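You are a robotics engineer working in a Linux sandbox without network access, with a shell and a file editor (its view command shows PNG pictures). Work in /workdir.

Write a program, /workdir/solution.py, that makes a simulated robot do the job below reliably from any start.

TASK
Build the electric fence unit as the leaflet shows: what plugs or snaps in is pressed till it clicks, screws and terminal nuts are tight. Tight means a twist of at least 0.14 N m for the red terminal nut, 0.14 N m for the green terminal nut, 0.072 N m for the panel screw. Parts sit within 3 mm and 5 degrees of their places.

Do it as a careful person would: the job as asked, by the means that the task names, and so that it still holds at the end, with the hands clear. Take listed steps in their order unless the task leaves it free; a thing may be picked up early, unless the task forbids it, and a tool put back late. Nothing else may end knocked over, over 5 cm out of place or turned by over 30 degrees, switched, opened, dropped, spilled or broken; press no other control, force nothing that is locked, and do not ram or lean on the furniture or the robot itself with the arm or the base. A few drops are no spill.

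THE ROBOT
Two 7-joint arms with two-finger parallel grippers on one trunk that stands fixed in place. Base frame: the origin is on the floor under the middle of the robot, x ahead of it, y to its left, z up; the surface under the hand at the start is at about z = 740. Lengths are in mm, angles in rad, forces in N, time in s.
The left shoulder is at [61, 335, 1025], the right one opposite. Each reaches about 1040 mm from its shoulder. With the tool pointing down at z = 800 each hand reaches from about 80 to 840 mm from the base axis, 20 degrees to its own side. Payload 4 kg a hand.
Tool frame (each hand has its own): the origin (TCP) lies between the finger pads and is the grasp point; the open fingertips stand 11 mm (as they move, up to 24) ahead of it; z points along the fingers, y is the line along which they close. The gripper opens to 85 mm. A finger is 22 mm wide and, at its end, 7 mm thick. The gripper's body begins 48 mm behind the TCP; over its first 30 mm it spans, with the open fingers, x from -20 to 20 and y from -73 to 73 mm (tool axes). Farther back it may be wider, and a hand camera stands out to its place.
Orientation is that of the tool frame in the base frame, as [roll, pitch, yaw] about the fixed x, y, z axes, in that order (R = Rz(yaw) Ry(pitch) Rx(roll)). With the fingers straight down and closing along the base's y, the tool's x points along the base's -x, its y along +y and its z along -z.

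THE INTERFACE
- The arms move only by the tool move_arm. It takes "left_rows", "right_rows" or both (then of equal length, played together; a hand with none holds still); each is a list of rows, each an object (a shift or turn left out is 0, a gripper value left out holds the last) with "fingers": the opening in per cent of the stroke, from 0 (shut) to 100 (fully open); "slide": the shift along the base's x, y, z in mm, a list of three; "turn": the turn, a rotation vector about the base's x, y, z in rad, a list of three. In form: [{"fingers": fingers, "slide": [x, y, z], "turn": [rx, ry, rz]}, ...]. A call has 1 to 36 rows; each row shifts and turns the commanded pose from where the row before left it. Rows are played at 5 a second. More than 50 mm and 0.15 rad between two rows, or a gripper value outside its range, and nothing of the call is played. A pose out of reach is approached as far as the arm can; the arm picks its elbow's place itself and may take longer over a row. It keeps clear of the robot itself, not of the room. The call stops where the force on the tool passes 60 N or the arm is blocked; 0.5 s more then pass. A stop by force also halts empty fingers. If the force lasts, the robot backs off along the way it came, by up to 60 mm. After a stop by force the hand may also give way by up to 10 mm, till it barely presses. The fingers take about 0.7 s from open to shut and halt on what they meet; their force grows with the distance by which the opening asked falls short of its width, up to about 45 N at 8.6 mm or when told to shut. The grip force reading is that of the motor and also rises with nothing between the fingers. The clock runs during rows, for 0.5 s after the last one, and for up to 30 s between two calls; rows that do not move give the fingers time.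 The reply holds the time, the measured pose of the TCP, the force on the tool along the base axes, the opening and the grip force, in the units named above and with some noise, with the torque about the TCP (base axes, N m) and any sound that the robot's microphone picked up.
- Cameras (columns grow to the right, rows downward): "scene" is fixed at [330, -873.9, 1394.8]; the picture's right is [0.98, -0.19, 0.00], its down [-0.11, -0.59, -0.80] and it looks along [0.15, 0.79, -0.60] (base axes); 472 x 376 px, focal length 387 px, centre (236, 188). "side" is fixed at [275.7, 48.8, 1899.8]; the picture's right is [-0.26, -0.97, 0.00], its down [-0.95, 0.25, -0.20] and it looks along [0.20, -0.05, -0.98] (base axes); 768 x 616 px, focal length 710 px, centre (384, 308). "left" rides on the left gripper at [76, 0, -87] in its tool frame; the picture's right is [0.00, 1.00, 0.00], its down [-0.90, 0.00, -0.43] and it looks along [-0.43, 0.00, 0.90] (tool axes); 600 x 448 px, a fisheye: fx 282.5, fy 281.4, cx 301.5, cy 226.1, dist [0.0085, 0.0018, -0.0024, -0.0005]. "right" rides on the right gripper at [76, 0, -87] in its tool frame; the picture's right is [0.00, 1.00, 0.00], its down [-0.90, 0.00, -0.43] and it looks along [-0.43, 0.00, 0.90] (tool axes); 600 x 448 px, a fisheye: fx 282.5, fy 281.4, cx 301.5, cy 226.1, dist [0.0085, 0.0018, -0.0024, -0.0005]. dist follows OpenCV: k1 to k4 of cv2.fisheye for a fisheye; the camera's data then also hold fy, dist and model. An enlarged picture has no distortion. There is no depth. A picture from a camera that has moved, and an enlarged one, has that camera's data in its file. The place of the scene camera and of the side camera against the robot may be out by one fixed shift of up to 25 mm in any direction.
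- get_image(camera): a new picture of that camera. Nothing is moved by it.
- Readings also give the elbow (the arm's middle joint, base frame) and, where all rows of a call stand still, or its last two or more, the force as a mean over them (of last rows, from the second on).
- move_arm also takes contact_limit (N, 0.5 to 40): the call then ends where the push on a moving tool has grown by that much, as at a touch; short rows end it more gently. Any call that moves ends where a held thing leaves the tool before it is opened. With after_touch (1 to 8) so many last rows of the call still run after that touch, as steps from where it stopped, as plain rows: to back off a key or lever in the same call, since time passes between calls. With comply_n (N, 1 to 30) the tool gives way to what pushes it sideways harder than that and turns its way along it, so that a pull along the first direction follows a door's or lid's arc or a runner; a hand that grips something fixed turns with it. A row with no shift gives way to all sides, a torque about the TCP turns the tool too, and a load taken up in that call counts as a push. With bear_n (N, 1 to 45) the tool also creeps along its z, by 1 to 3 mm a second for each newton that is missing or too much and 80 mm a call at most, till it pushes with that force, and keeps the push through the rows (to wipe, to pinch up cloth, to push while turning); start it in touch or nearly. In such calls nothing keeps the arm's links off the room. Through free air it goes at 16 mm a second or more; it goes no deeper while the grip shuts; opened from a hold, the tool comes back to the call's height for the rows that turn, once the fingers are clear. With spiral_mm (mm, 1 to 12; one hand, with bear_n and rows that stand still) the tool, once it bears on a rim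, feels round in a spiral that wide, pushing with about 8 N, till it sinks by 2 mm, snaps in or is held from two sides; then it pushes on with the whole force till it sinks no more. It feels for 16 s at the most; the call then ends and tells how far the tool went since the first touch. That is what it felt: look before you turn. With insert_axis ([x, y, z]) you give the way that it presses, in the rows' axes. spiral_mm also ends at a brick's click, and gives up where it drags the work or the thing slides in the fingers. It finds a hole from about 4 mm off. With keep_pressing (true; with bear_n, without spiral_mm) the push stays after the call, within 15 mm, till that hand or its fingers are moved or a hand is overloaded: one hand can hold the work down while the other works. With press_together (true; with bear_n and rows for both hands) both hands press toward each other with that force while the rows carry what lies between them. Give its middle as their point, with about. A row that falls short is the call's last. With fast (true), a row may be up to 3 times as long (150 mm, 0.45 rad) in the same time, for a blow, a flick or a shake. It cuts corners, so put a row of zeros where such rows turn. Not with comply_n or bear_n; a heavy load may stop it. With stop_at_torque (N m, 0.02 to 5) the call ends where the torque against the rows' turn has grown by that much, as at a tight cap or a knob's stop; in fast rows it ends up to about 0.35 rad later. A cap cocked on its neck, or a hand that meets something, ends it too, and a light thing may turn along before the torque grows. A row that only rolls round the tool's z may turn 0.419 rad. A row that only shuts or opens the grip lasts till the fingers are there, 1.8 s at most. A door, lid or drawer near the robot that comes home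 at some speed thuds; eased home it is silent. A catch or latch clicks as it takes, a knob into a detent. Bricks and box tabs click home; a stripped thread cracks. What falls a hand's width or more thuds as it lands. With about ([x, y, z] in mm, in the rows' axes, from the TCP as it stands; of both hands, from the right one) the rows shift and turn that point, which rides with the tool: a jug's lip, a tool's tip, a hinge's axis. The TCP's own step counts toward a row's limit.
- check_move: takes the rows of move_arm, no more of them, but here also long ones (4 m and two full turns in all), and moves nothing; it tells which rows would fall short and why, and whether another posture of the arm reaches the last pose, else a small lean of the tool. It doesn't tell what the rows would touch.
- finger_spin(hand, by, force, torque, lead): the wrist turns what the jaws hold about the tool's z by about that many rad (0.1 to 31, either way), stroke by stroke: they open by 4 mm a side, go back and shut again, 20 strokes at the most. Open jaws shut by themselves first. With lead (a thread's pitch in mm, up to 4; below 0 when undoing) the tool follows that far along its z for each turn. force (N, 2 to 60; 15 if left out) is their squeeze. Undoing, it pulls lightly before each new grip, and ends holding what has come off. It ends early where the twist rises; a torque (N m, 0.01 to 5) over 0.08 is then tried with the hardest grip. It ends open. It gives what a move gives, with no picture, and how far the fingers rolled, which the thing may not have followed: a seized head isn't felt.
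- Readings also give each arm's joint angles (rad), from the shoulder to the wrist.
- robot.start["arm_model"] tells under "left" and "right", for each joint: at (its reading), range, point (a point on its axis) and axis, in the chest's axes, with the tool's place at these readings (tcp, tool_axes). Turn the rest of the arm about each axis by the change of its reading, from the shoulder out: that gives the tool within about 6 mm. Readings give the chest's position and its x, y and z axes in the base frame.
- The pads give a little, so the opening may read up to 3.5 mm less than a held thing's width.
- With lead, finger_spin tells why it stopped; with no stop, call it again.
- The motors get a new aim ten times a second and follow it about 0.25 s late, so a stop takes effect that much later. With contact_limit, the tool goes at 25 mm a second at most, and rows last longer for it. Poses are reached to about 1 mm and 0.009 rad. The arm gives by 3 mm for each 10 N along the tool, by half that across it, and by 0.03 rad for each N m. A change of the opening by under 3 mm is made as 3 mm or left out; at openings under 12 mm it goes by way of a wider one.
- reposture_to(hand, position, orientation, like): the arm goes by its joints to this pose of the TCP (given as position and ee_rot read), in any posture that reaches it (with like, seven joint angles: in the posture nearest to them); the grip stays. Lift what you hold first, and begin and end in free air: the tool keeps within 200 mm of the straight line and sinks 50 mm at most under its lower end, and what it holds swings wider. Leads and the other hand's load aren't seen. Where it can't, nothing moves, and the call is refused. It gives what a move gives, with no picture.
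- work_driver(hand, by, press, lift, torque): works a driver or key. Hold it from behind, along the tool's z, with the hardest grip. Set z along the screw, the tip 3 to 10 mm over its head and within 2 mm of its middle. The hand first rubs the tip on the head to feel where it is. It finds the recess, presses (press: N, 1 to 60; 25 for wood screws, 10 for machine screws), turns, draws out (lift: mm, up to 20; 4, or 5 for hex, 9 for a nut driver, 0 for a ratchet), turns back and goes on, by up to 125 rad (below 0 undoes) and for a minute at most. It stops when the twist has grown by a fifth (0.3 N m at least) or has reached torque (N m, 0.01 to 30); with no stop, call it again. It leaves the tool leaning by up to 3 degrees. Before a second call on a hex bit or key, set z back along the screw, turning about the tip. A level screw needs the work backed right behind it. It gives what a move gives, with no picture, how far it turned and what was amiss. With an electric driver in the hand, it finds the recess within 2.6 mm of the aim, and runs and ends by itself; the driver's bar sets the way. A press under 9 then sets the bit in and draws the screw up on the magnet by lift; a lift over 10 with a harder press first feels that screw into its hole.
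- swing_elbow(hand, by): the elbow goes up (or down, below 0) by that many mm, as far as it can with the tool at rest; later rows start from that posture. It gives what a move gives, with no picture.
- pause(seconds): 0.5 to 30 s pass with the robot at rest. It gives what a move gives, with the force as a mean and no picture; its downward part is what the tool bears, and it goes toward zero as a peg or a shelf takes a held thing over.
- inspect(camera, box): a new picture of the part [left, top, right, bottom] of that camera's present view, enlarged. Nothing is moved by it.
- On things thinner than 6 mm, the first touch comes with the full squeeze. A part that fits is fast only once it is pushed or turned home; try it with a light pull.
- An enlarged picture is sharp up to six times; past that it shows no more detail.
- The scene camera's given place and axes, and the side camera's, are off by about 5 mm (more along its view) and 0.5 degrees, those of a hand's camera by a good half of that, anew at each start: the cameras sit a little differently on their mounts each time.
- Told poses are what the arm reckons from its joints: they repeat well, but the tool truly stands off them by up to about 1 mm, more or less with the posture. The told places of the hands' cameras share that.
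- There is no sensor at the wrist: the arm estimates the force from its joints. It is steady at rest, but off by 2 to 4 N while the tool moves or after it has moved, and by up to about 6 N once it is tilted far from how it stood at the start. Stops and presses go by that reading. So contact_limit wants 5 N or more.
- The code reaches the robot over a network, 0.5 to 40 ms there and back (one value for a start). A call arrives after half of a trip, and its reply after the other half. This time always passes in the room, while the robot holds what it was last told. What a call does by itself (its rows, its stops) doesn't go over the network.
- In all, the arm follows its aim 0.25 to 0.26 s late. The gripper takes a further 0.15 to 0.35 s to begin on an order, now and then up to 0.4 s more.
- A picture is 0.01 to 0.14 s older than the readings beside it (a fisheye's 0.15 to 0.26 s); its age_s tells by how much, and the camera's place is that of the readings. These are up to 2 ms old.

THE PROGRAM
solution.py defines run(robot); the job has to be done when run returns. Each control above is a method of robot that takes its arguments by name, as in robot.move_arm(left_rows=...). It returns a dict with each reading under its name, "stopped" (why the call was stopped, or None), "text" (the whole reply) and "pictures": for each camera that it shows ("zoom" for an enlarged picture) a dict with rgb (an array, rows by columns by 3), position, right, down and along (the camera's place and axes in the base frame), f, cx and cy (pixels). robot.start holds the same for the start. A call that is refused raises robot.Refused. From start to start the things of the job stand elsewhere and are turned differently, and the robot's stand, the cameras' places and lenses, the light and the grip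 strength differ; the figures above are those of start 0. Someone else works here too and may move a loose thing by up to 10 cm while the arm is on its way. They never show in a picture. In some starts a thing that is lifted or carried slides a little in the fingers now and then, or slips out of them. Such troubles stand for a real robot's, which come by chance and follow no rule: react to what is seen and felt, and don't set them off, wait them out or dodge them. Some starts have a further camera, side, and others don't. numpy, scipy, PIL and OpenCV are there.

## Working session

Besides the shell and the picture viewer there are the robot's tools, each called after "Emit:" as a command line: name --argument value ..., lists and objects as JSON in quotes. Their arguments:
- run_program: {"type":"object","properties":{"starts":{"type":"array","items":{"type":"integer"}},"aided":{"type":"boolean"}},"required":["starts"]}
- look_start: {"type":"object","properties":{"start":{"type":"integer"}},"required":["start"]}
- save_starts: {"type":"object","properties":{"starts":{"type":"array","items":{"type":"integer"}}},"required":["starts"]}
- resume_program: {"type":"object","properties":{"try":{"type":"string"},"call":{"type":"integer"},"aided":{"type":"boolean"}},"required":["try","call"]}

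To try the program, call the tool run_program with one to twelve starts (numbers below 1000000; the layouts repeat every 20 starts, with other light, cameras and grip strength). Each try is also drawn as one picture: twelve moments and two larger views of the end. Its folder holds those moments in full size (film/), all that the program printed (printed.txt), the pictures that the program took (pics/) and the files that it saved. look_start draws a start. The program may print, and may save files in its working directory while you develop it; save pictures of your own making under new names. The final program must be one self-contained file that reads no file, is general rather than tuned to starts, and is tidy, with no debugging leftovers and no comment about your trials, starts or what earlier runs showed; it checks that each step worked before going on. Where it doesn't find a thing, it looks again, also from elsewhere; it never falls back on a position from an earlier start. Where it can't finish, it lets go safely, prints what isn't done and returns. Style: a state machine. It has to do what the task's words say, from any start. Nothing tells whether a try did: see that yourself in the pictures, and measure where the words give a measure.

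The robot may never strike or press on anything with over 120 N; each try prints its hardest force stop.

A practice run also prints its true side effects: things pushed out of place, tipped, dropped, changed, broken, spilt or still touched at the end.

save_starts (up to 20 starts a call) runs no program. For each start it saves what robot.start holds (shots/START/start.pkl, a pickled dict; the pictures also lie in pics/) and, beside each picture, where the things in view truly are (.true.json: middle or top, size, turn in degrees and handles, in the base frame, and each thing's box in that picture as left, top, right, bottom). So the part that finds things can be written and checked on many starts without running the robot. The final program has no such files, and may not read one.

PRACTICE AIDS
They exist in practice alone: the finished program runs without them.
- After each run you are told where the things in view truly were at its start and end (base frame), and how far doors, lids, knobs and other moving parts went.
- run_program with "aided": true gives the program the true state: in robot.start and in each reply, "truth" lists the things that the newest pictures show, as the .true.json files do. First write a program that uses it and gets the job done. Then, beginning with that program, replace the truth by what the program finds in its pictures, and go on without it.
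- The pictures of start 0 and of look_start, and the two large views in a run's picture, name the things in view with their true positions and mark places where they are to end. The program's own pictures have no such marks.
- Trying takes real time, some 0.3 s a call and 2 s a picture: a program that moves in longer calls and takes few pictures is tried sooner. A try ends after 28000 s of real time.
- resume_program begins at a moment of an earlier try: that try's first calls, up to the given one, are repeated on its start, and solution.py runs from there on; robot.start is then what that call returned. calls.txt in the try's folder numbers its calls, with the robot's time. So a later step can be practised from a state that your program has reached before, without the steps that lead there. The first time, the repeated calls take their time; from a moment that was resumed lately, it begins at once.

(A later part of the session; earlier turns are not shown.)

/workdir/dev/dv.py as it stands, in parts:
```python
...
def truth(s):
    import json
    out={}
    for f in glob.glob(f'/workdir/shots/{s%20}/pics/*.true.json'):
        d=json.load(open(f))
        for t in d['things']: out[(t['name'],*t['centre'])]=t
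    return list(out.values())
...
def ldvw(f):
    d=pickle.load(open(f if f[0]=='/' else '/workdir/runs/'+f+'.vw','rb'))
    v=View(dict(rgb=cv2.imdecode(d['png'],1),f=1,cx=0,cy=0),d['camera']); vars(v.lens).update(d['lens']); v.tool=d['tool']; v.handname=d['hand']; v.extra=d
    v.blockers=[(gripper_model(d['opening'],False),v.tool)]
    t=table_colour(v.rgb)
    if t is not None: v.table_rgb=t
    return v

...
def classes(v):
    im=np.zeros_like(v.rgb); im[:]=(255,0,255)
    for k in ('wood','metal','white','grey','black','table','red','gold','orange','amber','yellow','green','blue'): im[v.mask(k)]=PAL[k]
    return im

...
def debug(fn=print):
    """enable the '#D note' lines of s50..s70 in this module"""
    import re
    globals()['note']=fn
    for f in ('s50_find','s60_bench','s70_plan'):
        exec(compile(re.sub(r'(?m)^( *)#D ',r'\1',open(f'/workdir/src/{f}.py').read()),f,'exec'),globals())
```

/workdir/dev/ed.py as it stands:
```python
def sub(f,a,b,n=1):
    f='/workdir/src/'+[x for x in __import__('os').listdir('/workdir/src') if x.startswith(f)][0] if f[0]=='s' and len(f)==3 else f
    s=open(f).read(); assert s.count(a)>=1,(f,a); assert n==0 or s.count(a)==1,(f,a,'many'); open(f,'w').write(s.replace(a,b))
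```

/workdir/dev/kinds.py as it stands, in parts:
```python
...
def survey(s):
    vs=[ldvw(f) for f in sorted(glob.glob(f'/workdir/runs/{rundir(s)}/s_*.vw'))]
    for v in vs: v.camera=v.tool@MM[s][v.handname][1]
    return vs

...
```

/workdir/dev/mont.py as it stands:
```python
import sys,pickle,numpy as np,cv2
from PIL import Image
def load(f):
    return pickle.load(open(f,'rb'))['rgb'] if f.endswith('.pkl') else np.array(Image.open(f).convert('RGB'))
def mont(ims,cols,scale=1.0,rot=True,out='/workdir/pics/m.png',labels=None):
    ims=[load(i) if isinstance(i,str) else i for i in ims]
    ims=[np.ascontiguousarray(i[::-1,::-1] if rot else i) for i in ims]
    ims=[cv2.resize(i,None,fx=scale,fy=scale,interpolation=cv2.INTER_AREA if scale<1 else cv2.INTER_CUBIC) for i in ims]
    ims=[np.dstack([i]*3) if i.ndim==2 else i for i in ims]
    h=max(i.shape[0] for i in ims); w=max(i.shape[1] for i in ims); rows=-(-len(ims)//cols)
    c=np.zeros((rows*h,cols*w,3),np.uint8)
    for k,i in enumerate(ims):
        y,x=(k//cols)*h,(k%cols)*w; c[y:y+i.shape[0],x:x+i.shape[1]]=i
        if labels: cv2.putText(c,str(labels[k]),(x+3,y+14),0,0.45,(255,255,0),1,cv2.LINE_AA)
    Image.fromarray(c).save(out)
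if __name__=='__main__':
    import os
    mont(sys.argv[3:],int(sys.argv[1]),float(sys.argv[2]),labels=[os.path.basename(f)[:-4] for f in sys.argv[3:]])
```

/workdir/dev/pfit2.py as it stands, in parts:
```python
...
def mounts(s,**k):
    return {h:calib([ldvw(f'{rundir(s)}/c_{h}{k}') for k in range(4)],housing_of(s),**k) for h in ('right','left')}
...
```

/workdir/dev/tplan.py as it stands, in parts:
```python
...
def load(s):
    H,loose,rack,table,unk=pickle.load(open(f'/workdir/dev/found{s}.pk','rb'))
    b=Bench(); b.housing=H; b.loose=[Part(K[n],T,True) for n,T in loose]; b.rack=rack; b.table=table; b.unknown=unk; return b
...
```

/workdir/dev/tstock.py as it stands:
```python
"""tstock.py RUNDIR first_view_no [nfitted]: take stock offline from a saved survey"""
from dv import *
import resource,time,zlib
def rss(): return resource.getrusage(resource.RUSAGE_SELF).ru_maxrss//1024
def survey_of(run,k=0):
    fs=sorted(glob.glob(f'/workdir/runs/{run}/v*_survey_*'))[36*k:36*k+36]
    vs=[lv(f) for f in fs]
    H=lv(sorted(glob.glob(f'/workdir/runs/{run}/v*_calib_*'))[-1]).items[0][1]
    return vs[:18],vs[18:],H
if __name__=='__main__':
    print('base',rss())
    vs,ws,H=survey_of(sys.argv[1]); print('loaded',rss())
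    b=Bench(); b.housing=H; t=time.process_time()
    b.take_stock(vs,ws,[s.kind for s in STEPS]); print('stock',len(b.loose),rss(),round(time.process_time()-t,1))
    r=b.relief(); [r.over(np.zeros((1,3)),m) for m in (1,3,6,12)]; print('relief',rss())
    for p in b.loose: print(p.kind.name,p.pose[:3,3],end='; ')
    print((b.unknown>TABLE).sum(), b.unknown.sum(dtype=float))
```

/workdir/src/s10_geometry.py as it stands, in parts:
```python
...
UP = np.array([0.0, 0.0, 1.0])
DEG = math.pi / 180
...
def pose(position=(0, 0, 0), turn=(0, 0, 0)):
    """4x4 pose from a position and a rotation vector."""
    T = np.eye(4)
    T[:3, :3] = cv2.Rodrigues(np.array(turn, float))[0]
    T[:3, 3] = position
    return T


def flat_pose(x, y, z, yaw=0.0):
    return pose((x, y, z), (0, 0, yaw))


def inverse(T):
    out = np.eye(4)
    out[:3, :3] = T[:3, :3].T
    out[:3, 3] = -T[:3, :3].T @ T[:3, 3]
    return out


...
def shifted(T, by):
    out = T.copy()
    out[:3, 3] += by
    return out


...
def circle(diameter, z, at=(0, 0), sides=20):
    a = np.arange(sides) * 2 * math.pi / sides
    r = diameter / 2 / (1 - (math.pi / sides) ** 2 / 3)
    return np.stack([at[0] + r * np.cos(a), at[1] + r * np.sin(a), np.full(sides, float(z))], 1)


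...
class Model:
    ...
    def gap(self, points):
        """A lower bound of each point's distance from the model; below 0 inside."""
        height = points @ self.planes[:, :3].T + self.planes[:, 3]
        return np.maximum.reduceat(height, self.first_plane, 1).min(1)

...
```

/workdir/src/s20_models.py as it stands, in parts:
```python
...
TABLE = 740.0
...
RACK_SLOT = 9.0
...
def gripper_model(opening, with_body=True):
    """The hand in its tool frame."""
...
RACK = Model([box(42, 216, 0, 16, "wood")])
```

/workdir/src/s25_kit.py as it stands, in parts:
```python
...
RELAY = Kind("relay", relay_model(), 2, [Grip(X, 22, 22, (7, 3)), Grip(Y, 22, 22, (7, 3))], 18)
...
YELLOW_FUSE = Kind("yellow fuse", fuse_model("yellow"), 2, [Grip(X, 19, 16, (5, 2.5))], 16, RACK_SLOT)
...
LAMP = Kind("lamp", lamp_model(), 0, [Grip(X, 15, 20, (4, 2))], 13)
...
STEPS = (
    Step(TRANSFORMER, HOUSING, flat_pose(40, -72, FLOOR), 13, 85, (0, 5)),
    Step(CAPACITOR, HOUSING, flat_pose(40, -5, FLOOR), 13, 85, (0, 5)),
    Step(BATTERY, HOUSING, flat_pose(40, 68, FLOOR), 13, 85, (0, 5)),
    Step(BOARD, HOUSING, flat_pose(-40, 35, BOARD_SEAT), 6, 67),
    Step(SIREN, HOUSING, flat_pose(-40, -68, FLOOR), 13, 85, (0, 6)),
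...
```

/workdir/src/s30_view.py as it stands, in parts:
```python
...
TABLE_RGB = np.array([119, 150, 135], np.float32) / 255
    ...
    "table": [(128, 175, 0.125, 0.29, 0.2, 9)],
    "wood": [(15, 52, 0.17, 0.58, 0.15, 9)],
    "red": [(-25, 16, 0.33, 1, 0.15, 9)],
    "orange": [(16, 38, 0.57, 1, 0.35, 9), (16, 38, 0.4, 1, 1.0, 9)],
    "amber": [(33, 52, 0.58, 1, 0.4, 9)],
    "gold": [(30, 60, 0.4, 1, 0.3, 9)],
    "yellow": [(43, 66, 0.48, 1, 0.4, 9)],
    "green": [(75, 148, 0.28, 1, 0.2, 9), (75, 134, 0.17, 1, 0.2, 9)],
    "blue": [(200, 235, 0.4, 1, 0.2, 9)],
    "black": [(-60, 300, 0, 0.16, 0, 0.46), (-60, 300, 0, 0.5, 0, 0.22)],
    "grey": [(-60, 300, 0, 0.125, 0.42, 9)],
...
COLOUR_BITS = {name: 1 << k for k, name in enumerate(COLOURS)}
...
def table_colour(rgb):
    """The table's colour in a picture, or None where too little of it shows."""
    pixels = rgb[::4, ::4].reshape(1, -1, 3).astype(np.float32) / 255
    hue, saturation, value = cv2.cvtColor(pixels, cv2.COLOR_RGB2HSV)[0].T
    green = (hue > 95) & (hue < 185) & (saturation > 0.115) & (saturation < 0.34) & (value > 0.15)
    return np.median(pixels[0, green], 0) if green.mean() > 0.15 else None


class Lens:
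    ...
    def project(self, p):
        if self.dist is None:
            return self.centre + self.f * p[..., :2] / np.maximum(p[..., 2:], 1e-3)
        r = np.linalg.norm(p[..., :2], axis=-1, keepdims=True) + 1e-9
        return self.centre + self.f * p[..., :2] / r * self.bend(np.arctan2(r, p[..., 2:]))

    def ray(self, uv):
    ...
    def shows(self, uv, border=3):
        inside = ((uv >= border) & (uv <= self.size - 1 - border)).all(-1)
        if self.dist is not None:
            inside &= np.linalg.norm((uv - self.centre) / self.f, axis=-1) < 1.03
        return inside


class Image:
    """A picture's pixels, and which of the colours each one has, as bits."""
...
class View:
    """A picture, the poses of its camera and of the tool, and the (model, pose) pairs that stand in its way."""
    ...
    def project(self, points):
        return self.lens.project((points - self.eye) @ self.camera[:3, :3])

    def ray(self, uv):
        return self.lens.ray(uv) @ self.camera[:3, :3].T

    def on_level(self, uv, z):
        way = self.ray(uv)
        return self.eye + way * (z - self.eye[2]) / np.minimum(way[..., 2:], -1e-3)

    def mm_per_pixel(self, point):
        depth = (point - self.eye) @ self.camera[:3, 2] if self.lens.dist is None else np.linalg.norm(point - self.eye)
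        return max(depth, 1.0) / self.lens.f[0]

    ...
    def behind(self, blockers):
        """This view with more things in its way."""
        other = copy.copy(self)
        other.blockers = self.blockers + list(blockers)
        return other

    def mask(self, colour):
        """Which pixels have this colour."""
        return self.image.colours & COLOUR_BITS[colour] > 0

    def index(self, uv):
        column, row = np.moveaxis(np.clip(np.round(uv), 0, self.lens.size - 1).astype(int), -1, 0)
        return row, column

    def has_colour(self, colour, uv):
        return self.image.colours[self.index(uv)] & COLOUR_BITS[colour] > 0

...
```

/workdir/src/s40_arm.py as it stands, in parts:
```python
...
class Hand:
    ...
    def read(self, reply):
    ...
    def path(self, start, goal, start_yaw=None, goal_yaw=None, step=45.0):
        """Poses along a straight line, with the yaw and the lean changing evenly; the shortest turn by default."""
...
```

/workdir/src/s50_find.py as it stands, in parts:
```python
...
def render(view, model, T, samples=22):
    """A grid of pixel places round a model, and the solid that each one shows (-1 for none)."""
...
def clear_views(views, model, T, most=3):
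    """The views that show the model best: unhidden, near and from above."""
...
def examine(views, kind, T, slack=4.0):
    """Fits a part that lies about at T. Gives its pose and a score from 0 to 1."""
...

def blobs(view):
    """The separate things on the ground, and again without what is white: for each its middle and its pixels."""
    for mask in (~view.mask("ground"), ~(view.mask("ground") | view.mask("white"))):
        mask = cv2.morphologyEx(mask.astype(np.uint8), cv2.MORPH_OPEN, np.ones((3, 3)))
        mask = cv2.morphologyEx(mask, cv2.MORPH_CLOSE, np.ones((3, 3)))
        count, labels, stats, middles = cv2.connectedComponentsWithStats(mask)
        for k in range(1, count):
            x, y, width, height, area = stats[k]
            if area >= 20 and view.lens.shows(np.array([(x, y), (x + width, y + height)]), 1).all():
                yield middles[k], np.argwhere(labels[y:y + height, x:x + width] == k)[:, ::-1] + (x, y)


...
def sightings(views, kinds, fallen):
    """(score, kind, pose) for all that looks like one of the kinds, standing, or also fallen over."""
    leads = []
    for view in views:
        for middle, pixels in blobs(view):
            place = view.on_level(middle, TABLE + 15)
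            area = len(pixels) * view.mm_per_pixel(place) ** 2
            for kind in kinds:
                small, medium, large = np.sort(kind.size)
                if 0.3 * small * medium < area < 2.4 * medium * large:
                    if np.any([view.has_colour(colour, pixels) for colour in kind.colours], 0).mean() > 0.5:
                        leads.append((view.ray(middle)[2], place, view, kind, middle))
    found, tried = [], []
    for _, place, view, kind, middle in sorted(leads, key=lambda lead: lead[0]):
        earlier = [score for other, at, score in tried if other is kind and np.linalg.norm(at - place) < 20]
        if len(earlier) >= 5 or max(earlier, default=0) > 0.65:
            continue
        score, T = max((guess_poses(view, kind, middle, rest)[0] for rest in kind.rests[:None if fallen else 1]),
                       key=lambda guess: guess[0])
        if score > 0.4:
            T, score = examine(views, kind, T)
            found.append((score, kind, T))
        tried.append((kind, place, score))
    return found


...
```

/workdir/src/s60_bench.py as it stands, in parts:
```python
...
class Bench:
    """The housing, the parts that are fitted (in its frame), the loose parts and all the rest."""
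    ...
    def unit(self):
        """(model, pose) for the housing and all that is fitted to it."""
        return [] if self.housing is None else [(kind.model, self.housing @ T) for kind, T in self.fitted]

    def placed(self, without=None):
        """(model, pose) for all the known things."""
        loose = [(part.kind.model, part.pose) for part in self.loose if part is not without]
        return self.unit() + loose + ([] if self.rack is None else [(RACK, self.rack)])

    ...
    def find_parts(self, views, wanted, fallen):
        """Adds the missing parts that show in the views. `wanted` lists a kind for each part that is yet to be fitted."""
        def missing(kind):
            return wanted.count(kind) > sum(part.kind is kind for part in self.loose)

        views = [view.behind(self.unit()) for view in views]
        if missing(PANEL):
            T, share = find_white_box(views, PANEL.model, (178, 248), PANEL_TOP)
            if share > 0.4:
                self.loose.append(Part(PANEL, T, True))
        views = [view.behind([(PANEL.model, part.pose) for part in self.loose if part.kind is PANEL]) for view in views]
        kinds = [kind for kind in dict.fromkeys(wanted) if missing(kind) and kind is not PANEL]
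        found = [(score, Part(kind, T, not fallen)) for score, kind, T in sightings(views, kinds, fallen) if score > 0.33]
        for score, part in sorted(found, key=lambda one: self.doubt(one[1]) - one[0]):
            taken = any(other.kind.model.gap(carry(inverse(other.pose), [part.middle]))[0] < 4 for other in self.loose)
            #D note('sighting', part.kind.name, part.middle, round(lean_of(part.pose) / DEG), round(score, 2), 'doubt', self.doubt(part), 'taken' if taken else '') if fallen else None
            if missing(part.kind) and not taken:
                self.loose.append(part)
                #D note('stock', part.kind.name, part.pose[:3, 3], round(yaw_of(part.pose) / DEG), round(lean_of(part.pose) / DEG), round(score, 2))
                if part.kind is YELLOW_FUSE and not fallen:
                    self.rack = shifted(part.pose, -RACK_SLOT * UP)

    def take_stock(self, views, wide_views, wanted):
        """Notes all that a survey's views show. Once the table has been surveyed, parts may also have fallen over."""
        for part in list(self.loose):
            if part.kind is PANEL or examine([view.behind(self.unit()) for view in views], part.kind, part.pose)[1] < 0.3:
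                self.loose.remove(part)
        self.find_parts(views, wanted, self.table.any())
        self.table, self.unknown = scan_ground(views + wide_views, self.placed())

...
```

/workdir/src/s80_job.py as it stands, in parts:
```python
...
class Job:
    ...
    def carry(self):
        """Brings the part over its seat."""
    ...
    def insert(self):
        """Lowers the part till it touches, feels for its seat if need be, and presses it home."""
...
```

View /workdir/pics/m.png

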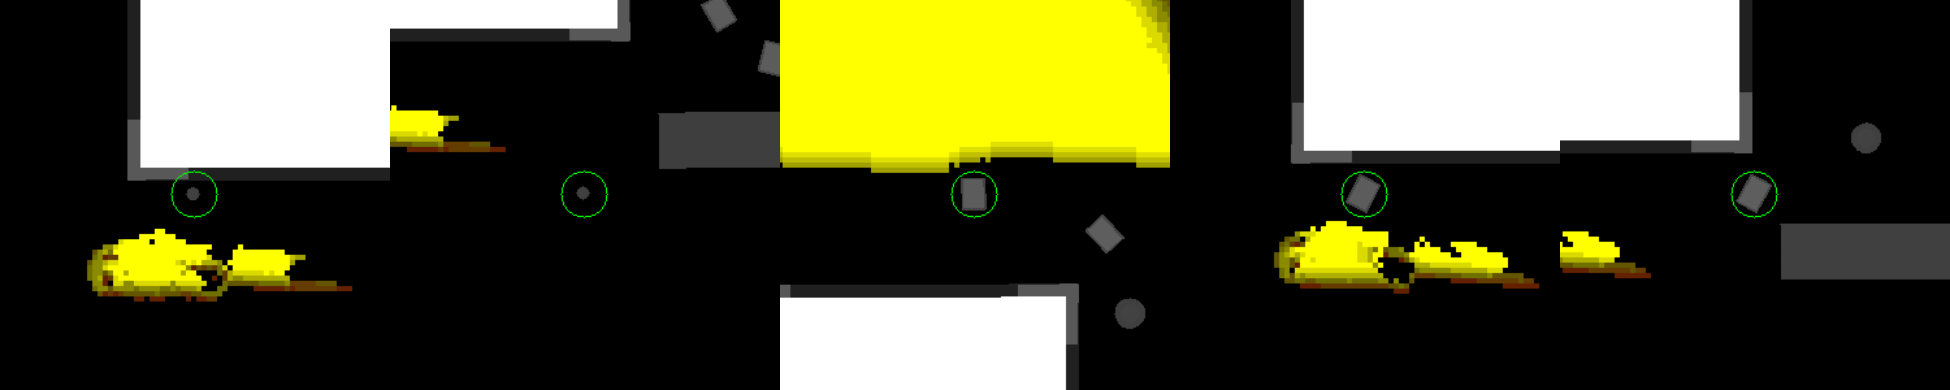

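```bash
cd /workdir/dev && cat kinds.py tfind.py; ls -la found2[26].pk; python3 - <<'EOF'
from tplan import *
import PIL.Image
from kinds import survey
ims=[]
for s,p in ((22,(530,134,748)),(26,(859,-3,751)),(29,(516,178,751))):
    d=survey(s); vs=d[0] if isinstance(d,tuple) else d
    p=np.array(p,float)
    vs=[v for v in vs if v.lens.dist is None and v.lens.shows(v.project(p),60)]
    vs=sorted(vs,key=lambda v:v.ray(v.project(p))[2])[:2]
    for v in vs:
        im=v.rgb.copy(); cv2.circle(im,tuple(v.project(p).astype(int)),25,(255,0,255)); ims.append(cv2.resize(im,(600,600)))
PIL.Image.fromarray(np.vstack([np.hstack(ims[0::2]),np.hstack(ims[1::2])])).save('/workdir/pics/m.png')
EOF
```

```text
from pfit2 import *
MM=pickle.load(open('/workdir/dev/mounts.pk','rb'))
def survey(s):
    vs=[ldvw(f) for f in sorted(glob.glob(f'/workdir/runs/{rundir(s)}/s_*.vw'))]
    for v in vs: v.camera=v.tool@MM[s][v.handname][1]
    return vs

def true_things(s):
    return [(t['name'],flat_pose(*t['centre'][:2],t['foot_top_z'][0],(t['yaw']+90)*DEG)) for t in truth(s)]
from kinds import *
import time
NAMES={'battery pack':'battery','pulse capacitor':'capacitor','pulse transformer':'transformer','round siren':'siren','control board':'board','fence unit panel':'panel','plug-in relay':'relay','panel screw':'screw','rocker switch':'rocker','voltage display':'display','pulse lamp':'lamp','rate knob':'knob'}
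if __name__=='__main__':
  for s in map(int,sys.argv[1:]):
    vs=survey(s); t=time.time()
    H=MM[s]['right'][0]; b=Bench(); b.housing=H; b.take_stock(vs,[],[st.kind for st in STEPS])
    print(s,len(b.loose),round(time.time()-t,1),'s missing',[k.name for k in {st.kind for st in STEPS} if sum(p.kind is k for p in b.loose)<sum(st.kind is k for st in STEPS)])
    pickle.dump((H,[(p.kind.name,p.pose) for p in b.loose],b.rack,b.table,b.unknown),open(f'/workdir/dev/found{s}.pk','wb'))
    r=b.relief().widened[0]; im=cv2.applyColorMap(np.clip((r-TABLE)*2.5,0,255).astype(np.uint8),cv2.COLORMAP_TURBO)
    im[(b.table.repeat(4,0).repeat(4,1)==0)&(r<741)]=90; im[(b.unknown.repeat(4,0).repeat(4,1)>741)&(np.indices(r.shape).sum(0)%6<2)]=255
    x,y=(H[:2,3]-MAP_CORNER).astype(int); cv2.imwrite(f'/tmp/rel{s}.png',im[x-330:x+400,y-700:y+700][::-1,::-1])
-rw-r--r-- 1 agent agent 754062 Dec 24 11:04 found22.pk
-rw-r--r-- 1 agent agent 754062 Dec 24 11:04 found26.pk
```

View /workdir/pics/m.png

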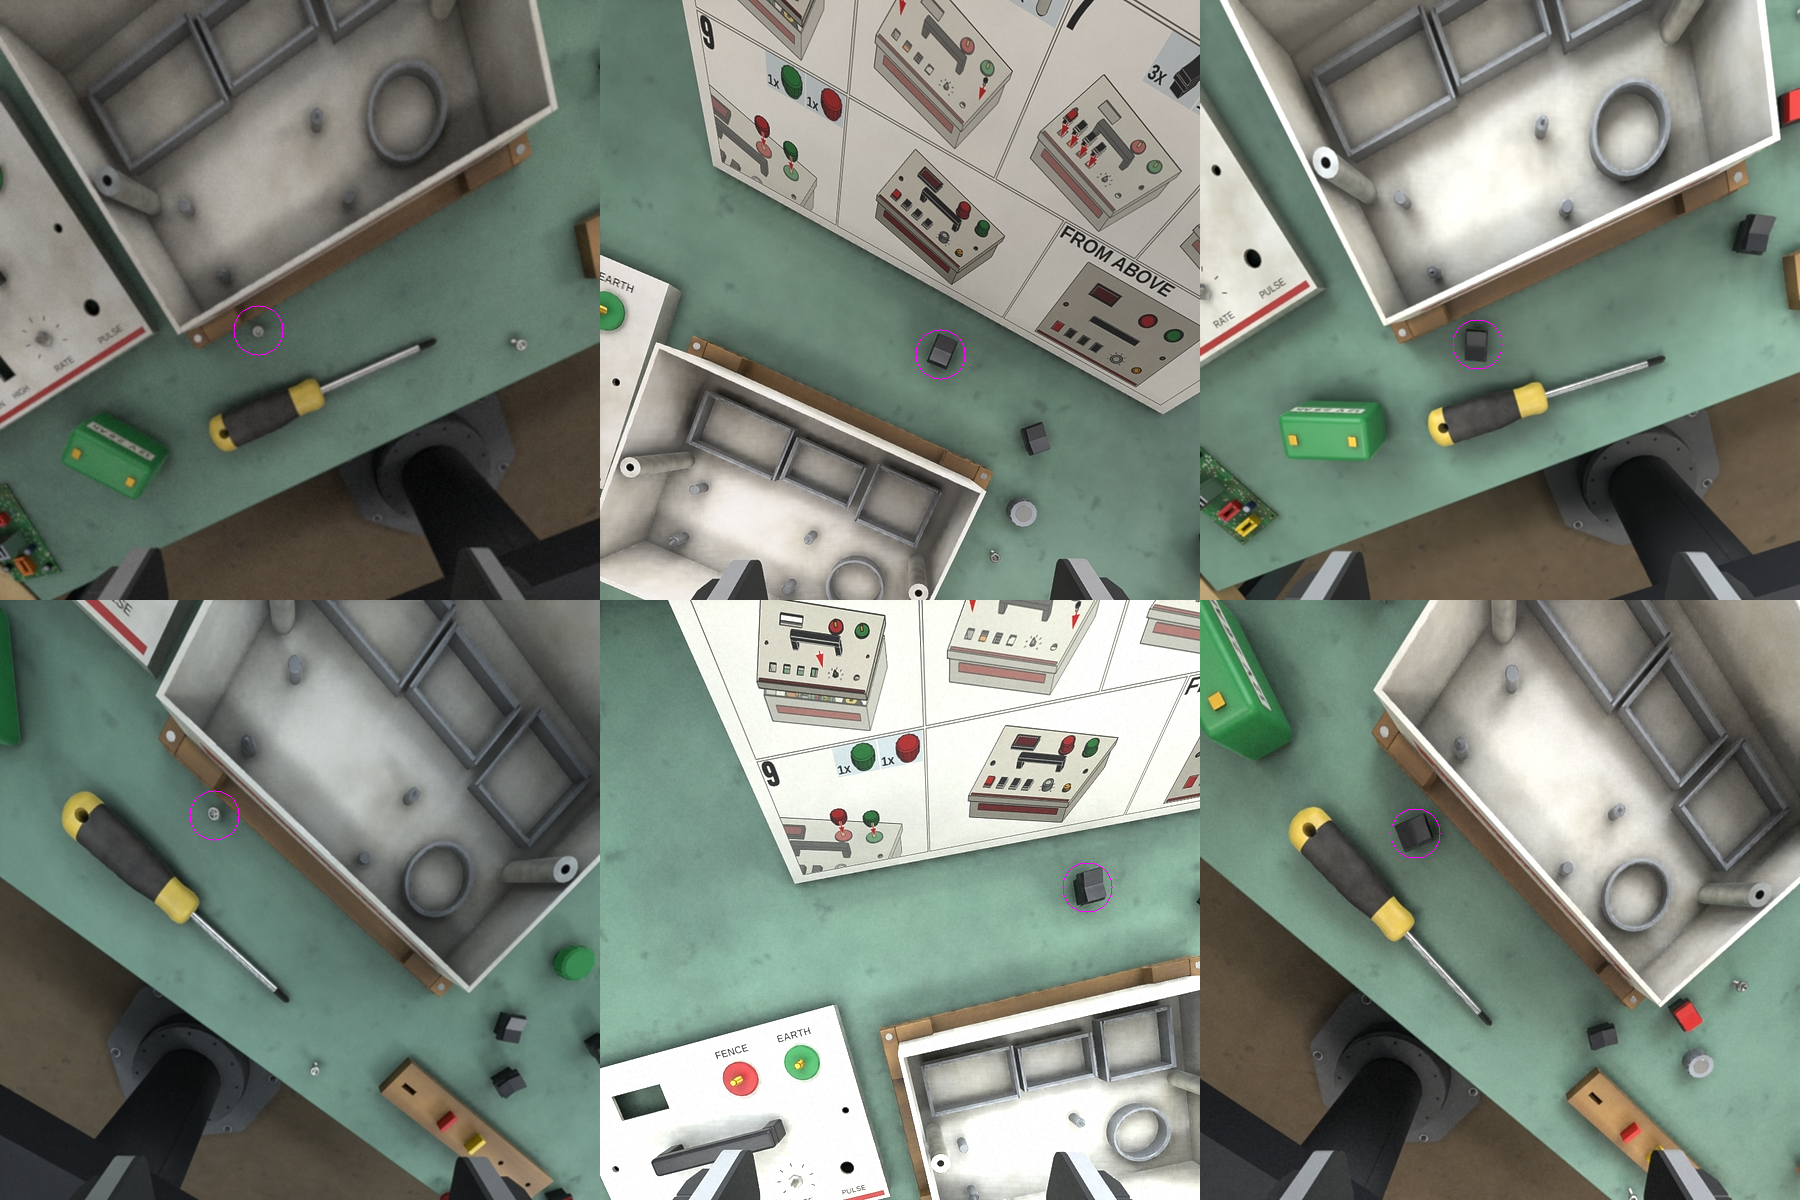

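```bash
cd /workdir/dev && python3 - <<'EOF'
s=open('dv.py').read()
s=s.replace("""    v=View(dict(rgb=cv2.imdecode(d['png'],1),f=1,cx=0,cy=0),d['camera']); vars(v.lens).update(d['lens']); v.tool=d['tool']; v.handname=d['hand']; v.extra=d
    v.blockers=[(gripper_model(d['opening'],False),v.tool)]
    t=table_colour(v.rgb)
    if t is not None: v.table_rgb=t
""","""    rgb=cv2.imdecode(d['png'],1); t=table_colour(rgb)
    v=View(dict(rgb=rgb,f=1,cx=0,cy=0),d['camera'],(),TABLE_RGB if t is None else t); vars(v.lens).update(d['lens']); v.tool=d['tool']; v.handname=d['hand']; v.extra=d
    v.blockers=[(gripper_model(d['opening'],False),v.tool)]
""")
open('dv.py','w').write(s)
open('tfind.py','w').write('''from dv import *
from tstock import survey_of
import time
MM=pickle.load(open('/workdir/dev/mounts.pk','rb'))
def survey(s):
    """views, wide views, housing"""
    run=[r for r in glob.glob(f'/workdir/runs/02[45]_start{s}') if len(glob.glob(r+'/v*_survey_*'))>=36]
    if run: return survey_of(os.path.basename(run[0]))
    vs=[ldvw(f) for f in sorted(glob.glob(f'/workdir/runs/02[01]_start{s}/s_*.vw'))]
    for v in vs: v.camera=v.tool@MM[s][v.handname][1]
    return [v for v in vs if v.lens.dist is None],[v for v in vs if v.lens.dist is not None],MM[s]['right'][0]
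if __name__=='__main__':
  for s in map(int,sys.argv[1:]):
    vs,ws,H=survey(s); t=time.time()
    b=Bench(); b.housing=H; b.take_stock(vs,ws,[st.kind for st in STEPS])
    print(s,len(vs),len(ws),len(b.loose),round(time.time()-t,1),'s missing',[k.name for k in {st.kind for st in STEPS} if sum(p.kind is k for p in b.loose)<sum(st.kind is k for st in STEPS)],flush=True)
    pickle.dump((H,[(p.kind.name,p.pose) for p in b.loose],b.rack,b.table,b.unknown),open(f'/workdir/dev/found{s}.pk','wb'))
''')
EOF
for d in ../runs/025*; do echo $d $(ls $d | grep -c survey); done
(python3 tfind.py 20 21 22 23 24 25 26 27) > /tmp/a.txt 2>&1 & (python3 tfind.py 28 29 30 33 34 35 36 39) > /tmp/b.txt 2>&1; wait; cat /tmp/a.txt /tmp/b.txt
```

```text
../runs/025_start31 0
../runs/025_start32 0
../runs/025_start33 36
../runs/025_start34 36
../runs/025_start35 36
../runs/025_start36 36
../runs/025_start37 0
../runs/025_start38 0
../runs/025_start39 144
../runs/025_start41 0
../runs/025_start42 0
../runs/025_start44 0
20 18 18 20 15.9 s missing []
21 14 0 20 11.5 s missing []
22 14 0 20 9.9 s missing []
23 18 18 20 14.1 s missing []
24 14 0 20 11.7 s missing []
25 14 0 20 11.1 s missing []
26 14 0 20 11.0 s missing []
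27 14 0 20 11.7 s missing []
28 14 0 20 10.5 s missing []
29 14 0 20 12.0 s missing []
30 18 18 20 16.5 s missing []
33 18 18 20 15.7 s missing []
34 18 18 18 13.8 s missing ['relay', 'lamp']
35 18 18 20 15.7 s missing []
36 18 18 20 14.7 s missing []
39 18 18 20 15.4 s missing []
```

```bash
cd /workdir/dev && python3 - <<'EOF'
from tfind import *
import PIL.Image
vs,ws,H=survey(34)
ims=[]
for t in truth(34):
    if 'relay' in t['name'] or 'lamp' in t['name']:
        p=np.array(t['centre'],float); print(t['name'],p)
        c=sorted([v for v in vs if v.lens.shows(v.project(p),60)],key=lambda v:v.ray(v.project(p))[2])[:3]
        k=RELAY if 'relay' in t['name'] else LAMP
        for v in c:
            x,y=v.project(p).astype(int); sl=np.s_[y-60:y+60,x-60:x+60]
            ims.append(cv2.resize(np.vstack([v.rgb[sl],classes(v)[sl]]),None,fx=2.5,fy=2.5,interpolation=cv2.INTER_NEAREST))
            b=v.rgb[y-2:y+3,x-2:x+3].mean((0,1)); print(b,v.image.table_rgb*255,cv2.cvtColor((b*TABLE_RGB/v.image.table_rgb/255).astype(np.float32)[None,None],cv2.COLOR_RGB2HSV))
        print(examine(vs,k,flat_pose(*p[:2],TABLE,(t['yaw']+90)*DEG)))
PIL.Image.fromarray(np.hstack(ims)).save('/workdir/pics/m.png')
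EOF
```

```text
plug-in relay [ 617. -458.  754.]
[254.12 195.68 114.28] [166. 197. 168.] [[[37.97  0.5   0.71]]]
[245.8  186.84 126.24] [140. 168. 143.] [[[31.85  0.43  0.82]]]
[254.52 189.04 110.16] [155. 185. 158.] [[[35.04  0.52  0.77]]]
(array([[   0.45,    0.89,   -0.  ,  617.05],
       [  -0.89,    0.45,   -0.  , -457.99],
       [  -0.  ,    0.  ,    1.  ,  739.42],
       [   0.  ,    0.  ,    0.  ,    1.  ]]), np.float64(0.09847737923900571))
```

View /workdir/pics/m.png

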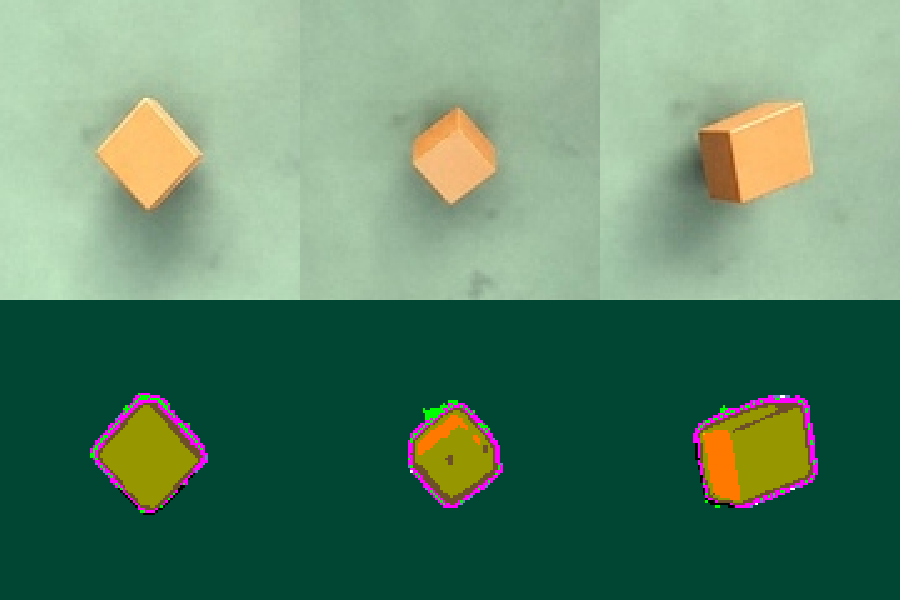

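```bash
cd /workdir/dev && cat > tcol.py <<'EOF'
from tfind import *
from tplan import load
def hsv(v):
    b=cv2.GaussianBlur(v.rgb.astype(np.float32),(0,0),0.7)*(TABLE_RGB/v.image.table_rgb/255); h=cv2.cvtColor(b,cv2.COLOR_RGB2HSV); h[...,0]=(h[...,0]+60)%360-60; return h
out={}
for s in map(int,sys.argv[1:]):
    vs,ws,H=survey(s); b=load(s); items=[(p.kind.name,p.kind.model,p.pose) for p in b.loose]+[('rack',RACK,b.rack)]
    if s==34:
        b4=load(34); items.append(('relay',RELAY.model,flat_pose(617.05,-458,739.6,math.atan2(-.89,.45))))
    HS={id(v):hsv(v) for v in vs}
    for n,m,T in items:
        for v in clear_views([v.behind(b.unit()) for v in vs],m,T,4):
            g,so=render(v,m,T,30); col=np.array([x.colour for x in m.solids]+['bg'])[so]
            src=[w for w in vs if w.image is v.image][0]
            for c in set(col.ravel())-{'any','bg'}:
                mk=cv2.erode((col==c).astype(np.uint8),np.ones((3,3)))>0
                if mk.sum()>6:
                    px=HS[id(src)][v.index(g[mk])]; out.setdefault((n,c),[]).append((s,*np.median(px,0),v.has_colour(c,g[mk]).mean(),*(v.image.table_rgb*255)))
pickle.dump(out,open(f'/tmp/col{sys.argv[1]}.pk','wb'))
EOF
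(python3 tcol.py 20 21 22 23 24 25 26 27) > /tmp/a.txt 2>&1 & (python3 tcol.py 28 29 30 33 34 35 36 39) > /tmp/b.txt 2>&1; wait; cat /tmp/a.txt /tmp/b.txt
python3 - <<'EOF'
import pickle,numpy as np
np.set_printoptions(precision=2,suppress=True,linewidth=200)
a=pickle.load(open('/tmp/col20.pk','rb')); b=pickle.load(open('/tmp/col28.pk','rb'))
for k in sorted(a):
    x=np.array(a[k]+b.get(k,[])); q=lambda c:np.percentile(x[:,c],[0,10,50,90,100])
    print(k,'H',q(1).round(),'S',q(2),'V',q(3),'hit',q(4)[:3],'worst',int(x[x[:,4].argmin(),0]))
x=np.array(a['relay','orange']+b['relay','orange']); y=np.array(a['rack','wood']+b['rack','wood'])
for s in np.unique(x[:,0]): print(int(s),x[x[:,0]==s][:,5:].mean(0).round(),'relay',x[x[:,0]==s][:,1:4].mean(0),'wood',y[y[:,0]==s][:,1:4].mean(0))
EOF
```

```text
('battery', np.str_('green')) H [131. 134. 136. 137. 139.] S [0.32 0.43 0.5  0.56 0.59] V [0.56 0.66 0.72 0.79 0.93] hit [0.97 1.   1.  ] worst 20
('black rocker', np.str_('black')) H [137. 176. 210. 224. 237.] S [0.03 0.05 0.07 0.1  0.14] V [0.19 0.24 0.28 0.34 0.48] hit [0.47 0.94 0.99] worst 34
('board', np.str_('green')) H [115. 120. 127. 130. 132.] S [0.28 0.3  0.33 0.38 0.41] V [0.41 0.42 0.46 0.49 0.58] hit [0.93 0.95 0.98] worst 35
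('board', np.str_('metal')) H [ 80. 108. 153. 196. 228.] S [0.02 0.04 0.08 0.16 0.3 ] V [0.18 0.22 0.37 0.52 0.69] hit [0.24 0.45 0.66] worst 30
('board', np.str_('orange')) H [21. 23. 24. 25. 26.] S [0.66 0.66 0.71 0.77 0.8 ] V [0.42 0.52 0.59 0.72 0.74] hit [0.5  0.5  0.73] worst 25
('board', np.str_('red')) H [0. 1. 2. 3. 3.] S [0.62 0.63 0.72 0.79 0.79] V [0.49 0.49 0.54 0.69 0.74] hit [1. 1. 1.] worst 25
('board', np.str_('yellow')) H [46. 47. 48. 51. 51.] S [0.73 0.76 0.79 0.83 0.9 ] V [0.3  0.38 0.52 0.73 0.74] hit [0.   0.46 0.86] worst 29
('capacitor', np.str_('blue')) H [216. 218. 220. 221. 223.] S [0.46 0.59 0.66 0.68 0.69] V [0.73 0.79 0.85 0.93 1.05] hit [0.88 1.   1.  ] worst 21
('display', np.str_('black')) H [-16. 146. 176. 208. 227.] S [0.02 0.03 0.07 0.12 0.2 ] V [0.14 0.19 0.25 0.31 0.36] hit [0.76 0.97 1.  ] worst 39
('display', np.str_('red')) H [-5. -2. -1.  0.  5.] S [0.13 0.4  0.63 0.66 0.67] V [0.42 0.46 0.5  0.63 0.84] hit [0.   0.81 1.  ] worst 24
('green nut', np.str_('green')) H [133. 134. 135. 137. 140.] S [0.45 0.48 0.55 0.58 0.62] V [0.58 0.62 0.66 0.71 0.77] hit [1. 1. 1.] worst 39
('knob', np.str_('grey')) H [158. 188. 199. 209. 218.] S [0.04 0.04 0.06 0.08 0.1 ] V [0.6  0.64 0.73 0.79 0.87] hit [0.62 0.76 0.88] worst 35
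('lamp', np.str_('amber')) H [37. 39. 41. 42. 48.] S [0.48 0.65 0.78 0.85 0.88] V [0.85 0.89 0.97 1.05 1.07] hit [0.37 0.81 0.95] worst 27
('lamp', np.str_('black')) H [ 62. 123. 142. 158. 165.] S [0.18 0.18 0.23 0.36 0.47] V [0.07 0.12 0.14 0.19 0.26] hit [0.67 0.76 0.92] worst 29
('panel', np.str_('black')) H [  4.   7.  19. 173. 212.] S [0.04 0.04 0.07 0.13 0.14] V [0.3  0.31 0.38 0.47 0.49] hit [0.25 0.4  1.  ] worst 36
('panel', np.str_('white')) H [ -4.  31.  44.  67. 143.] S [0.01 0.02 0.04 0.05 0.07] V [0.84 0.88 0.98 1.05 1.16] hit [0.88 0.89 0.92] worst 30
('rack', np.str_('wood')) H [30. 31. 33. 34. 36.] S [0.42 0.44 0.46 0.48 0.48] V [0.62 0.63 0.68 0.74 0.77] hit [0.71 0.75 0.91] worst 26
('red fuse', np.str_('red')) H [1. 3. 5. 6. 7.] S [0.48 0.55 0.7  0.8  0.84] V [0.5  0.56 0.75 0.92 0.95] hit [0.93 0.98 1.  ] worst 39
('red nut', np.str_('red')) H [-2. -2. -2. -1. -0.] S [0.55 0.61 0.66 0.69 0.71] V [0.7  0.77 0.83 0.92 0.97] hit [0.98 1.   1.  ] worst 39
('red rocker', np.str_('black')) H [  3.   6. 134. 158. 168.] S [0.11 0.14 0.21 0.35 0.56] V [0.1  0.12 0.17 0.24 0.41] hit [0.   0.35 0.88] worst 34
('red rocker', np.str_('red')) H [-1.  0.  1.  2.  3.] S [0.51 0.58 0.67 0.71 0.75] V [0.71 0.78 0.86 0.95 1.01] hit [0.95 1.   1.  ] worst 39
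('relay', np.str_('orange')) H [23. 25. 26. 29. 41.] S [0.45 0.52 0.7  0.76 0.77] V [0.71 0.85 0.99 1.07 1.12] hit [0.   0.85 0.98] worst 34
('screw', np.str_('metal')) H [ 77. 107. 140. 162. 193.] S [0.02 0.04 0.06 0.08 0.11] V [0.42 0.47 0.59 0.74 0.85] hit [0.6  0.79 0.95] worst 34
('siren', np.str_('black')) H [ 81. 152. 174. 208. 217.] S [0.05 0.06 0.11 0.18 0.23] V [0.16 0.17 0.23 0.28 0.33] hit [0.48 0.76 0.91] worst 39
('siren', np.str_('yellow')) H [43. 44. 46. 48. 57.] S [0.56 0.61 0.69 0.73 0.75] V [0.75 0.85 0.94 1.04 1.14] hit [0.64 0.93 1.  ] worst 23
('transformer', np.str_('black')) H [-15. 189. 219. 233. 240.] S [0.01 0.02 0.05 0.08 0.13] V [0.28 0.29 0.33 0.43 0.51] hit [0.07 0.9  1.  ] worst 39
('transformer', np.str_('red')) H [-2. -2. -1.  1.  3.] S [0.45 0.53 0.6  0.63 0.66] V [0.41 0.61 0.69 0.76 0.89] hit [0.87 0.98 1.  ] worst 27
('yellow fuse', np.str_('yellow')) H [42. 47. 50. 58. 65.] S [0.44 0.57 0.71 0.85 0.92] V [0.52 0.61 0.87 1.03 1.1 ] hit [0.23 0.81 1.  ] worst 34
20 [118. 144. 122.] relay [28.9   0.67  0.98] wood [32.78  0.47  0.75]
21 [120. 143. 120.] relay [27.61  0.72  0.97] wood [32.87  0.48  0.67]
22 [ 85. 111. 102.] relay [24.12  0.71  0.98] wood [30.52  0.45  0.65]
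23 [107. 132. 117.] relay [25.43  0.67  0.97] wood [31.23  0.44  0.66]
24 [112. 134. 112.] relay [26.5   0.67  1.03] wood [33.1   0.47  0.68]
25 [110. 134. 119.] relay [25.98  0.68  0.98] wood [33.64  0.47  0.72]
26 [107. 132. 119.] relay [26.63  0.72  0.95] wood [33.26  0.44  0.64]
27 [109. 136. 119.] relay [25.14  0.6   0.96] wood [33.91  0.45  0.68]
28 [ 92. 109.  95.] relay [27.38  0.77  1.05] wood [33.46  0.46  0.68]
29 [113. 140. 124.] relay [25.3   0.7   0.97] wood [32.71  0.45  0.69]
30 [ 90. 116. 105.] relay [24.94  0.65  0.99] wood [31.98  0.46  0.69]
33 [109. 137. 120.] relay [25.95  0.68  1.03] wood [31.64  0.46  0.66]
34 [153. 182. 156.] relay [36.51  0.48  0.77] wood [34.45  0.46  0.67]
35 [ 90. 114. 100.] relay [25.96  0.74  1.02] wood [31.49  0.45  0.71]
36 [110. 137. 115.] relay [25.87  0.71  0.98] wood [32.36  0.46  0.66]
39 [123. 170. 170.] relay [28.02  0.64  0.88] wood [33.8   0.42  0.63]
```

```bash
cd /workdir/dev && python3 - <<'EOF'
import sys; sys.path.insert(0,'/workdir/dev')
from ed import sub
sub('s30','''    "wood": [(15, 52, 0.17, 0.58, 0.15, 9)],
    "red": [(-25, 16, 0.33, 1, 0.15, 9)],
    "orange": [(16, 38, 0.57, 1, 0.35, 9), (16, 38, 0.4, 1, 1.0, 9)],
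    "amber": [(33, 52, 0.58, 1, 0.4, 9)],
    "gold": [(30, 60, 0.4, 1, 0.3, 9)],
    "yellow": [(43, 66, 0.48, 1, 0.4, 9)],
''','''    "wood": [(15, 52, 0.17, 0.58, 0.15, 9)],
    "red": [(-25, 16, 0.28, 1, 0.15, 9)],
    "orange": [(16, 38, 0.55, 1, 0.35, 9), (16, 56, 0.3, 1, 0.62, 9)],
    "amber": [(33, 56, 0.55, 1, 0.4, 9), (36, 70, 0.28, 1, 0.62, 9)],
    "gold": [(30, 66, 0.3, 1, 0.3, 9)],
    "yellow": [(42, 72, 0.48, 1, 0.3, 9), (44, 76, 0.28, 1, 0.62, 9)],
''')
sub('s30','''(-60, 300, 0, 0.16, 0, 0.46)''','''(-60, 300, 0, 0.16, 0, 0.54)''')
sub('s30','''    def mask(self, colour):
        """Which pixels have this colour."""
        return self.image.colours & COLOUR_BITS[colour] > 0
''','''    def mask(self, *colours):
        """Which pixels have one of these colours."""
        return self.image.colours & sum(COLOUR_BITS[colour] for colour in colours) > 0
''')
sub('s50','''def blobs(view):
    """The separate things on the ground, and again without what is white: for each its middle and its pixels."""
    for mask in (~view.mask("ground"), ~(view.mask("ground") | view.mask("white"))):
        mask = cv2.morphologyEx(mask.astype(np.uint8), cv2.MORPH_OPEN, np.ones((3, 3)))
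        mask = cv2.morphologyEx(mask, cv2.MORPH_CLOSE, np.ones((3, 3)))
        count, labels, stats, middles = cv2.connectedComponentsWithStats(mask)
        for k in range(1, count):
            x, y, width, height, area = stats[k]
            if area >= 20 and view.lens.shows(np.array([(x, y), (x + width, y + height)]), 1).all():
                yield middles[k], np.argwhere(labels[y:y + height, x:x + width] == k)[:, ::-1] + (x, y)
''','''def blobs(view, mask):
    """The middle and the pixels of each separate patch of a mask that lies wholly in the view."""
    mask = cv2.morphologyEx(mask.astype(np.uint8), cv2.MORPH_OPEN, np.ones((3, 3)))
    mask = cv2.morphologyEx(mask, cv2.MORPH_CLOSE, np.ones((3, 3)))
    count, labels, stats, middles = cv2.connectedComponentsWithStats(mask)
    for k in range(1, count):
        x, y, width, height, area = stats[k]
        if area >= 20 and view.lens.shows(np.array([(x, y), (x + width, y + height)]), 1).all():
            yield middles[k], np.argwhere(labels[y:y + height, x:x + width] == k)[:, ::-1] + (x, y)


def leads(view, kinds):
    """(kind, middle) for the patches that have about a kind's size and colours: of what is not ground,
    of what is neither ground nor white, and of what has the kind's own colours."""
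    things = [*blobs(view, ~view.mask("ground")), *blobs(view, ~view.mask("ground", "white"))]
    for kind in kinds:
        small, medium, large = np.sort(kind.size)
        coloured = view.mask(*kind.colours)
        for middle, pixels in [*things, *blobs(view, coloured)]:
            area = len(pixels) * view.mm_per_pixel(view.on_level(middle, TABLE + 15)) ** 2
            if 0.3 * small * medium < area < 2.4 * medium * large and coloured[view.index(pixels)].mean() > 0.5:
                yield kind, middle
''')
sub('s50','''    leads = []
    for view in views:
        for middle, pixels in blobs(view):
            place = view.on_level(middle, TABLE + 15)
            area = len(pixels) * view.mm_per_pixel(place) ** 2
            for kind in kinds:
                small, medium, large = np.sort(kind.size)
                if 0.3 * small * medium < area < 2.4 * medium * large:
                    if np.any([view.has_colour(colour, pixels) for colour in kind.colours], 0).mean() > 0.5:
                        leads.append((view.ray(middle)[2], place, view, kind, middle))
    found, tried = [], []
    for _, place, view, kind, middle in sorted(leads, key=lambda lead: lead[0]):
        earlier = [score for other, at, score in tried if other is kind and np.linalg.norm(at - place) < 20]
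        if len(earlier) >= 5 or max(earlier, default=0) > 0.65:
            continue
''','''    found, tried = [], []
    steepest_first = sorted(((view, *lead) for view in views for lead in leads(view, kinds)), key=lambda lead: lead[0].ray(lead[2])[2])
    for view, kind, middle in steepest_first:
        place = view.on_level(middle, TABLE + 15)
        earlier = [(seen, at, score) for other, seen, at, score in tried if other is kind and np.linalg.norm(at - place) < 20]
        if len(earlier) >= 5 or any(score > 0.65 or (seen is view and np.linalg.norm(at - place) < 1.5) for seen, at, score in earlier):
            continue
''')
sub('s50','''        tried.append((kind, place, score))''','''        tried.append((kind, view, place, score))''')
sub('s60','''            taken = any(other.kind.model.gap(carry(inverse(other.pose), [part.middle]))[0] < 4 for other in self.loose)
''','''            taken = any(model.gap(carry(inverse(T), [part.middle]))[0] < 2.5 for model, T in self.placed())
''')
sub('s60','''                if part.kind is YELLOW_FUSE and not fallen:
                    self.rack = shifted(part.pose, -RACK_SLOT * UP)
''','''        if self.rack is None:
            self.rack = next((shifted(part.pose, -RACK_SLOT * UP) for part in self.loose if part.kind is YELLOW_FUSE and not part.fallen), None)
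''')
s=open('/workdir/dev/tfind.py').read()
s=s[:s.index("if __name__")]+'''def regain(vs,level):
    g=level/np.mean([v.image.table_rgb[1]*255 for v in vs]); rng=np.random.default_rng(0)
    for v in vs:
        rgb=np.clip(v.rgb*g+rng.normal(0,2 if g<1 else 0,v.rgb.shape),0,255).astype(np.uint8); t=table_colour(rgb); v.image=Image(rgb,v.image.table_rgb*g if t is None else t)
if __name__=='__main__':
  level=float(os.environ.get('LEVEL',0)); notes=[]; debug(lambda *a:notes.append(a))
  for s in map(int,sys.argv[1:]):
    vs,ws,H=survey(s); t=time.time(); notes.clear()
    if level: regain(vs+ws,level)
    b=Bench(); b.housing=H; b.take_stock(vs,ws,[st.kind for st in STEPS])
    old=pickle.load(open(f'/workdir/dev/found{s}.pk','rb'))[1] if os.path.exists(f'/workdir/dev/found{s}.pk') else []
    diff=[p.kind.name for p in b.loose if not any(n==p.kind.name and np.linalg.norm(T[:3,3]-p.pose[:3,3])<3 for n,T in old)]
    print(s,len(vs),len(ws),len(b.loose),round(time.time()-t,1),'s missing',[k.name for k in {st.kind for st in STEPS} if sum(p.kind is k for p in b.loose)<sum(st.kind is k for st in STEPS)],'diff',diff,
          'low',[(a[1],float(a[-1])) for a in notes if a[0]=='stock' and a[-1]<0.6],'unk',int((b.unknown>TABLE).sum()),flush=True)
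    if not level: pickle.dump((H,[(p.kind.name,p.pose) for p in b.loose],b.rack,b.table,b.unknown),open(f'/workdir/dev/found{s}.pk','wb'))
'''
open('/workdir/dev/tfind.py','w').write(s)
EOF
grep -n '"ground"' ../src/*.py
(python3 tfind.py 20 21 22 23 24 25 26 27) > /tmp/a.txt 2>&1 & (python3 tfind.py 28 29 30 33 34 35 36 39) > /tmp/b.txt 2>&1; wait; cat /tmp/a.txt /tmp/b.txt
```

```text
../src/s30_view.py:24:COLOUR_BITS["ground"] = COLOUR_BITS["table"] | COLOUR_BITS["wood"]
../src/s50_find.py:25:    apart = np.where(view.has_colour("ground", ring), 1, 0.5 * ~alike).mean()
../src/s50_find.py:66:    things = [*blobs(view, ~view.mask("ground")), *blobs(view, ~view.mask("ground", "white"))]
../src/s60_bench.py:20:    ground = view.mask("ground")
20 18 18 20 25.7 s missing [] diff [] low [] unk 13381
21 14 0 20 21.3 s missing [] diff [] low [] unk 7564
22 14 0 20 18.2 s missing [] diff [] low [] unk 6944
23 18 18 20 27.9 s missing [] diff [] low [] unk 12357
24 14 0 20 23.2 s missing [] diff [] low [] unk 6524
25 14 0 20 22.6 s missing [] diff [] low [] unk 7040
26 14 0 20 19.7 s missing [] diff [] low [] unk 8004
27 14 0 20 18.0 s missing [] diff [] low [] unk 6604
28 14 0 20 20.0 s missing [] diff [] low [] unk 8313
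29 14 0 20 20.3 s missing [] diff [] low [] unk 7378
30 18 18 20 30.1 s missing [] diff [] low [] unk 14824
33 18 18 20 30.9 s missing [] diff [] low [] unk 15603
34 18 18 20 28.8 s missing [] diff ['relay', 'lamp'] low [] unk 15744
35 18 18 20 28.9 s missing [] diff [] low [] unk 15556
36 18 18 20 22.3 s missing [] diff [] low [] unk 16617
39 18 18 20 27.2 s missing [] diff [] low [] unk 16849
```

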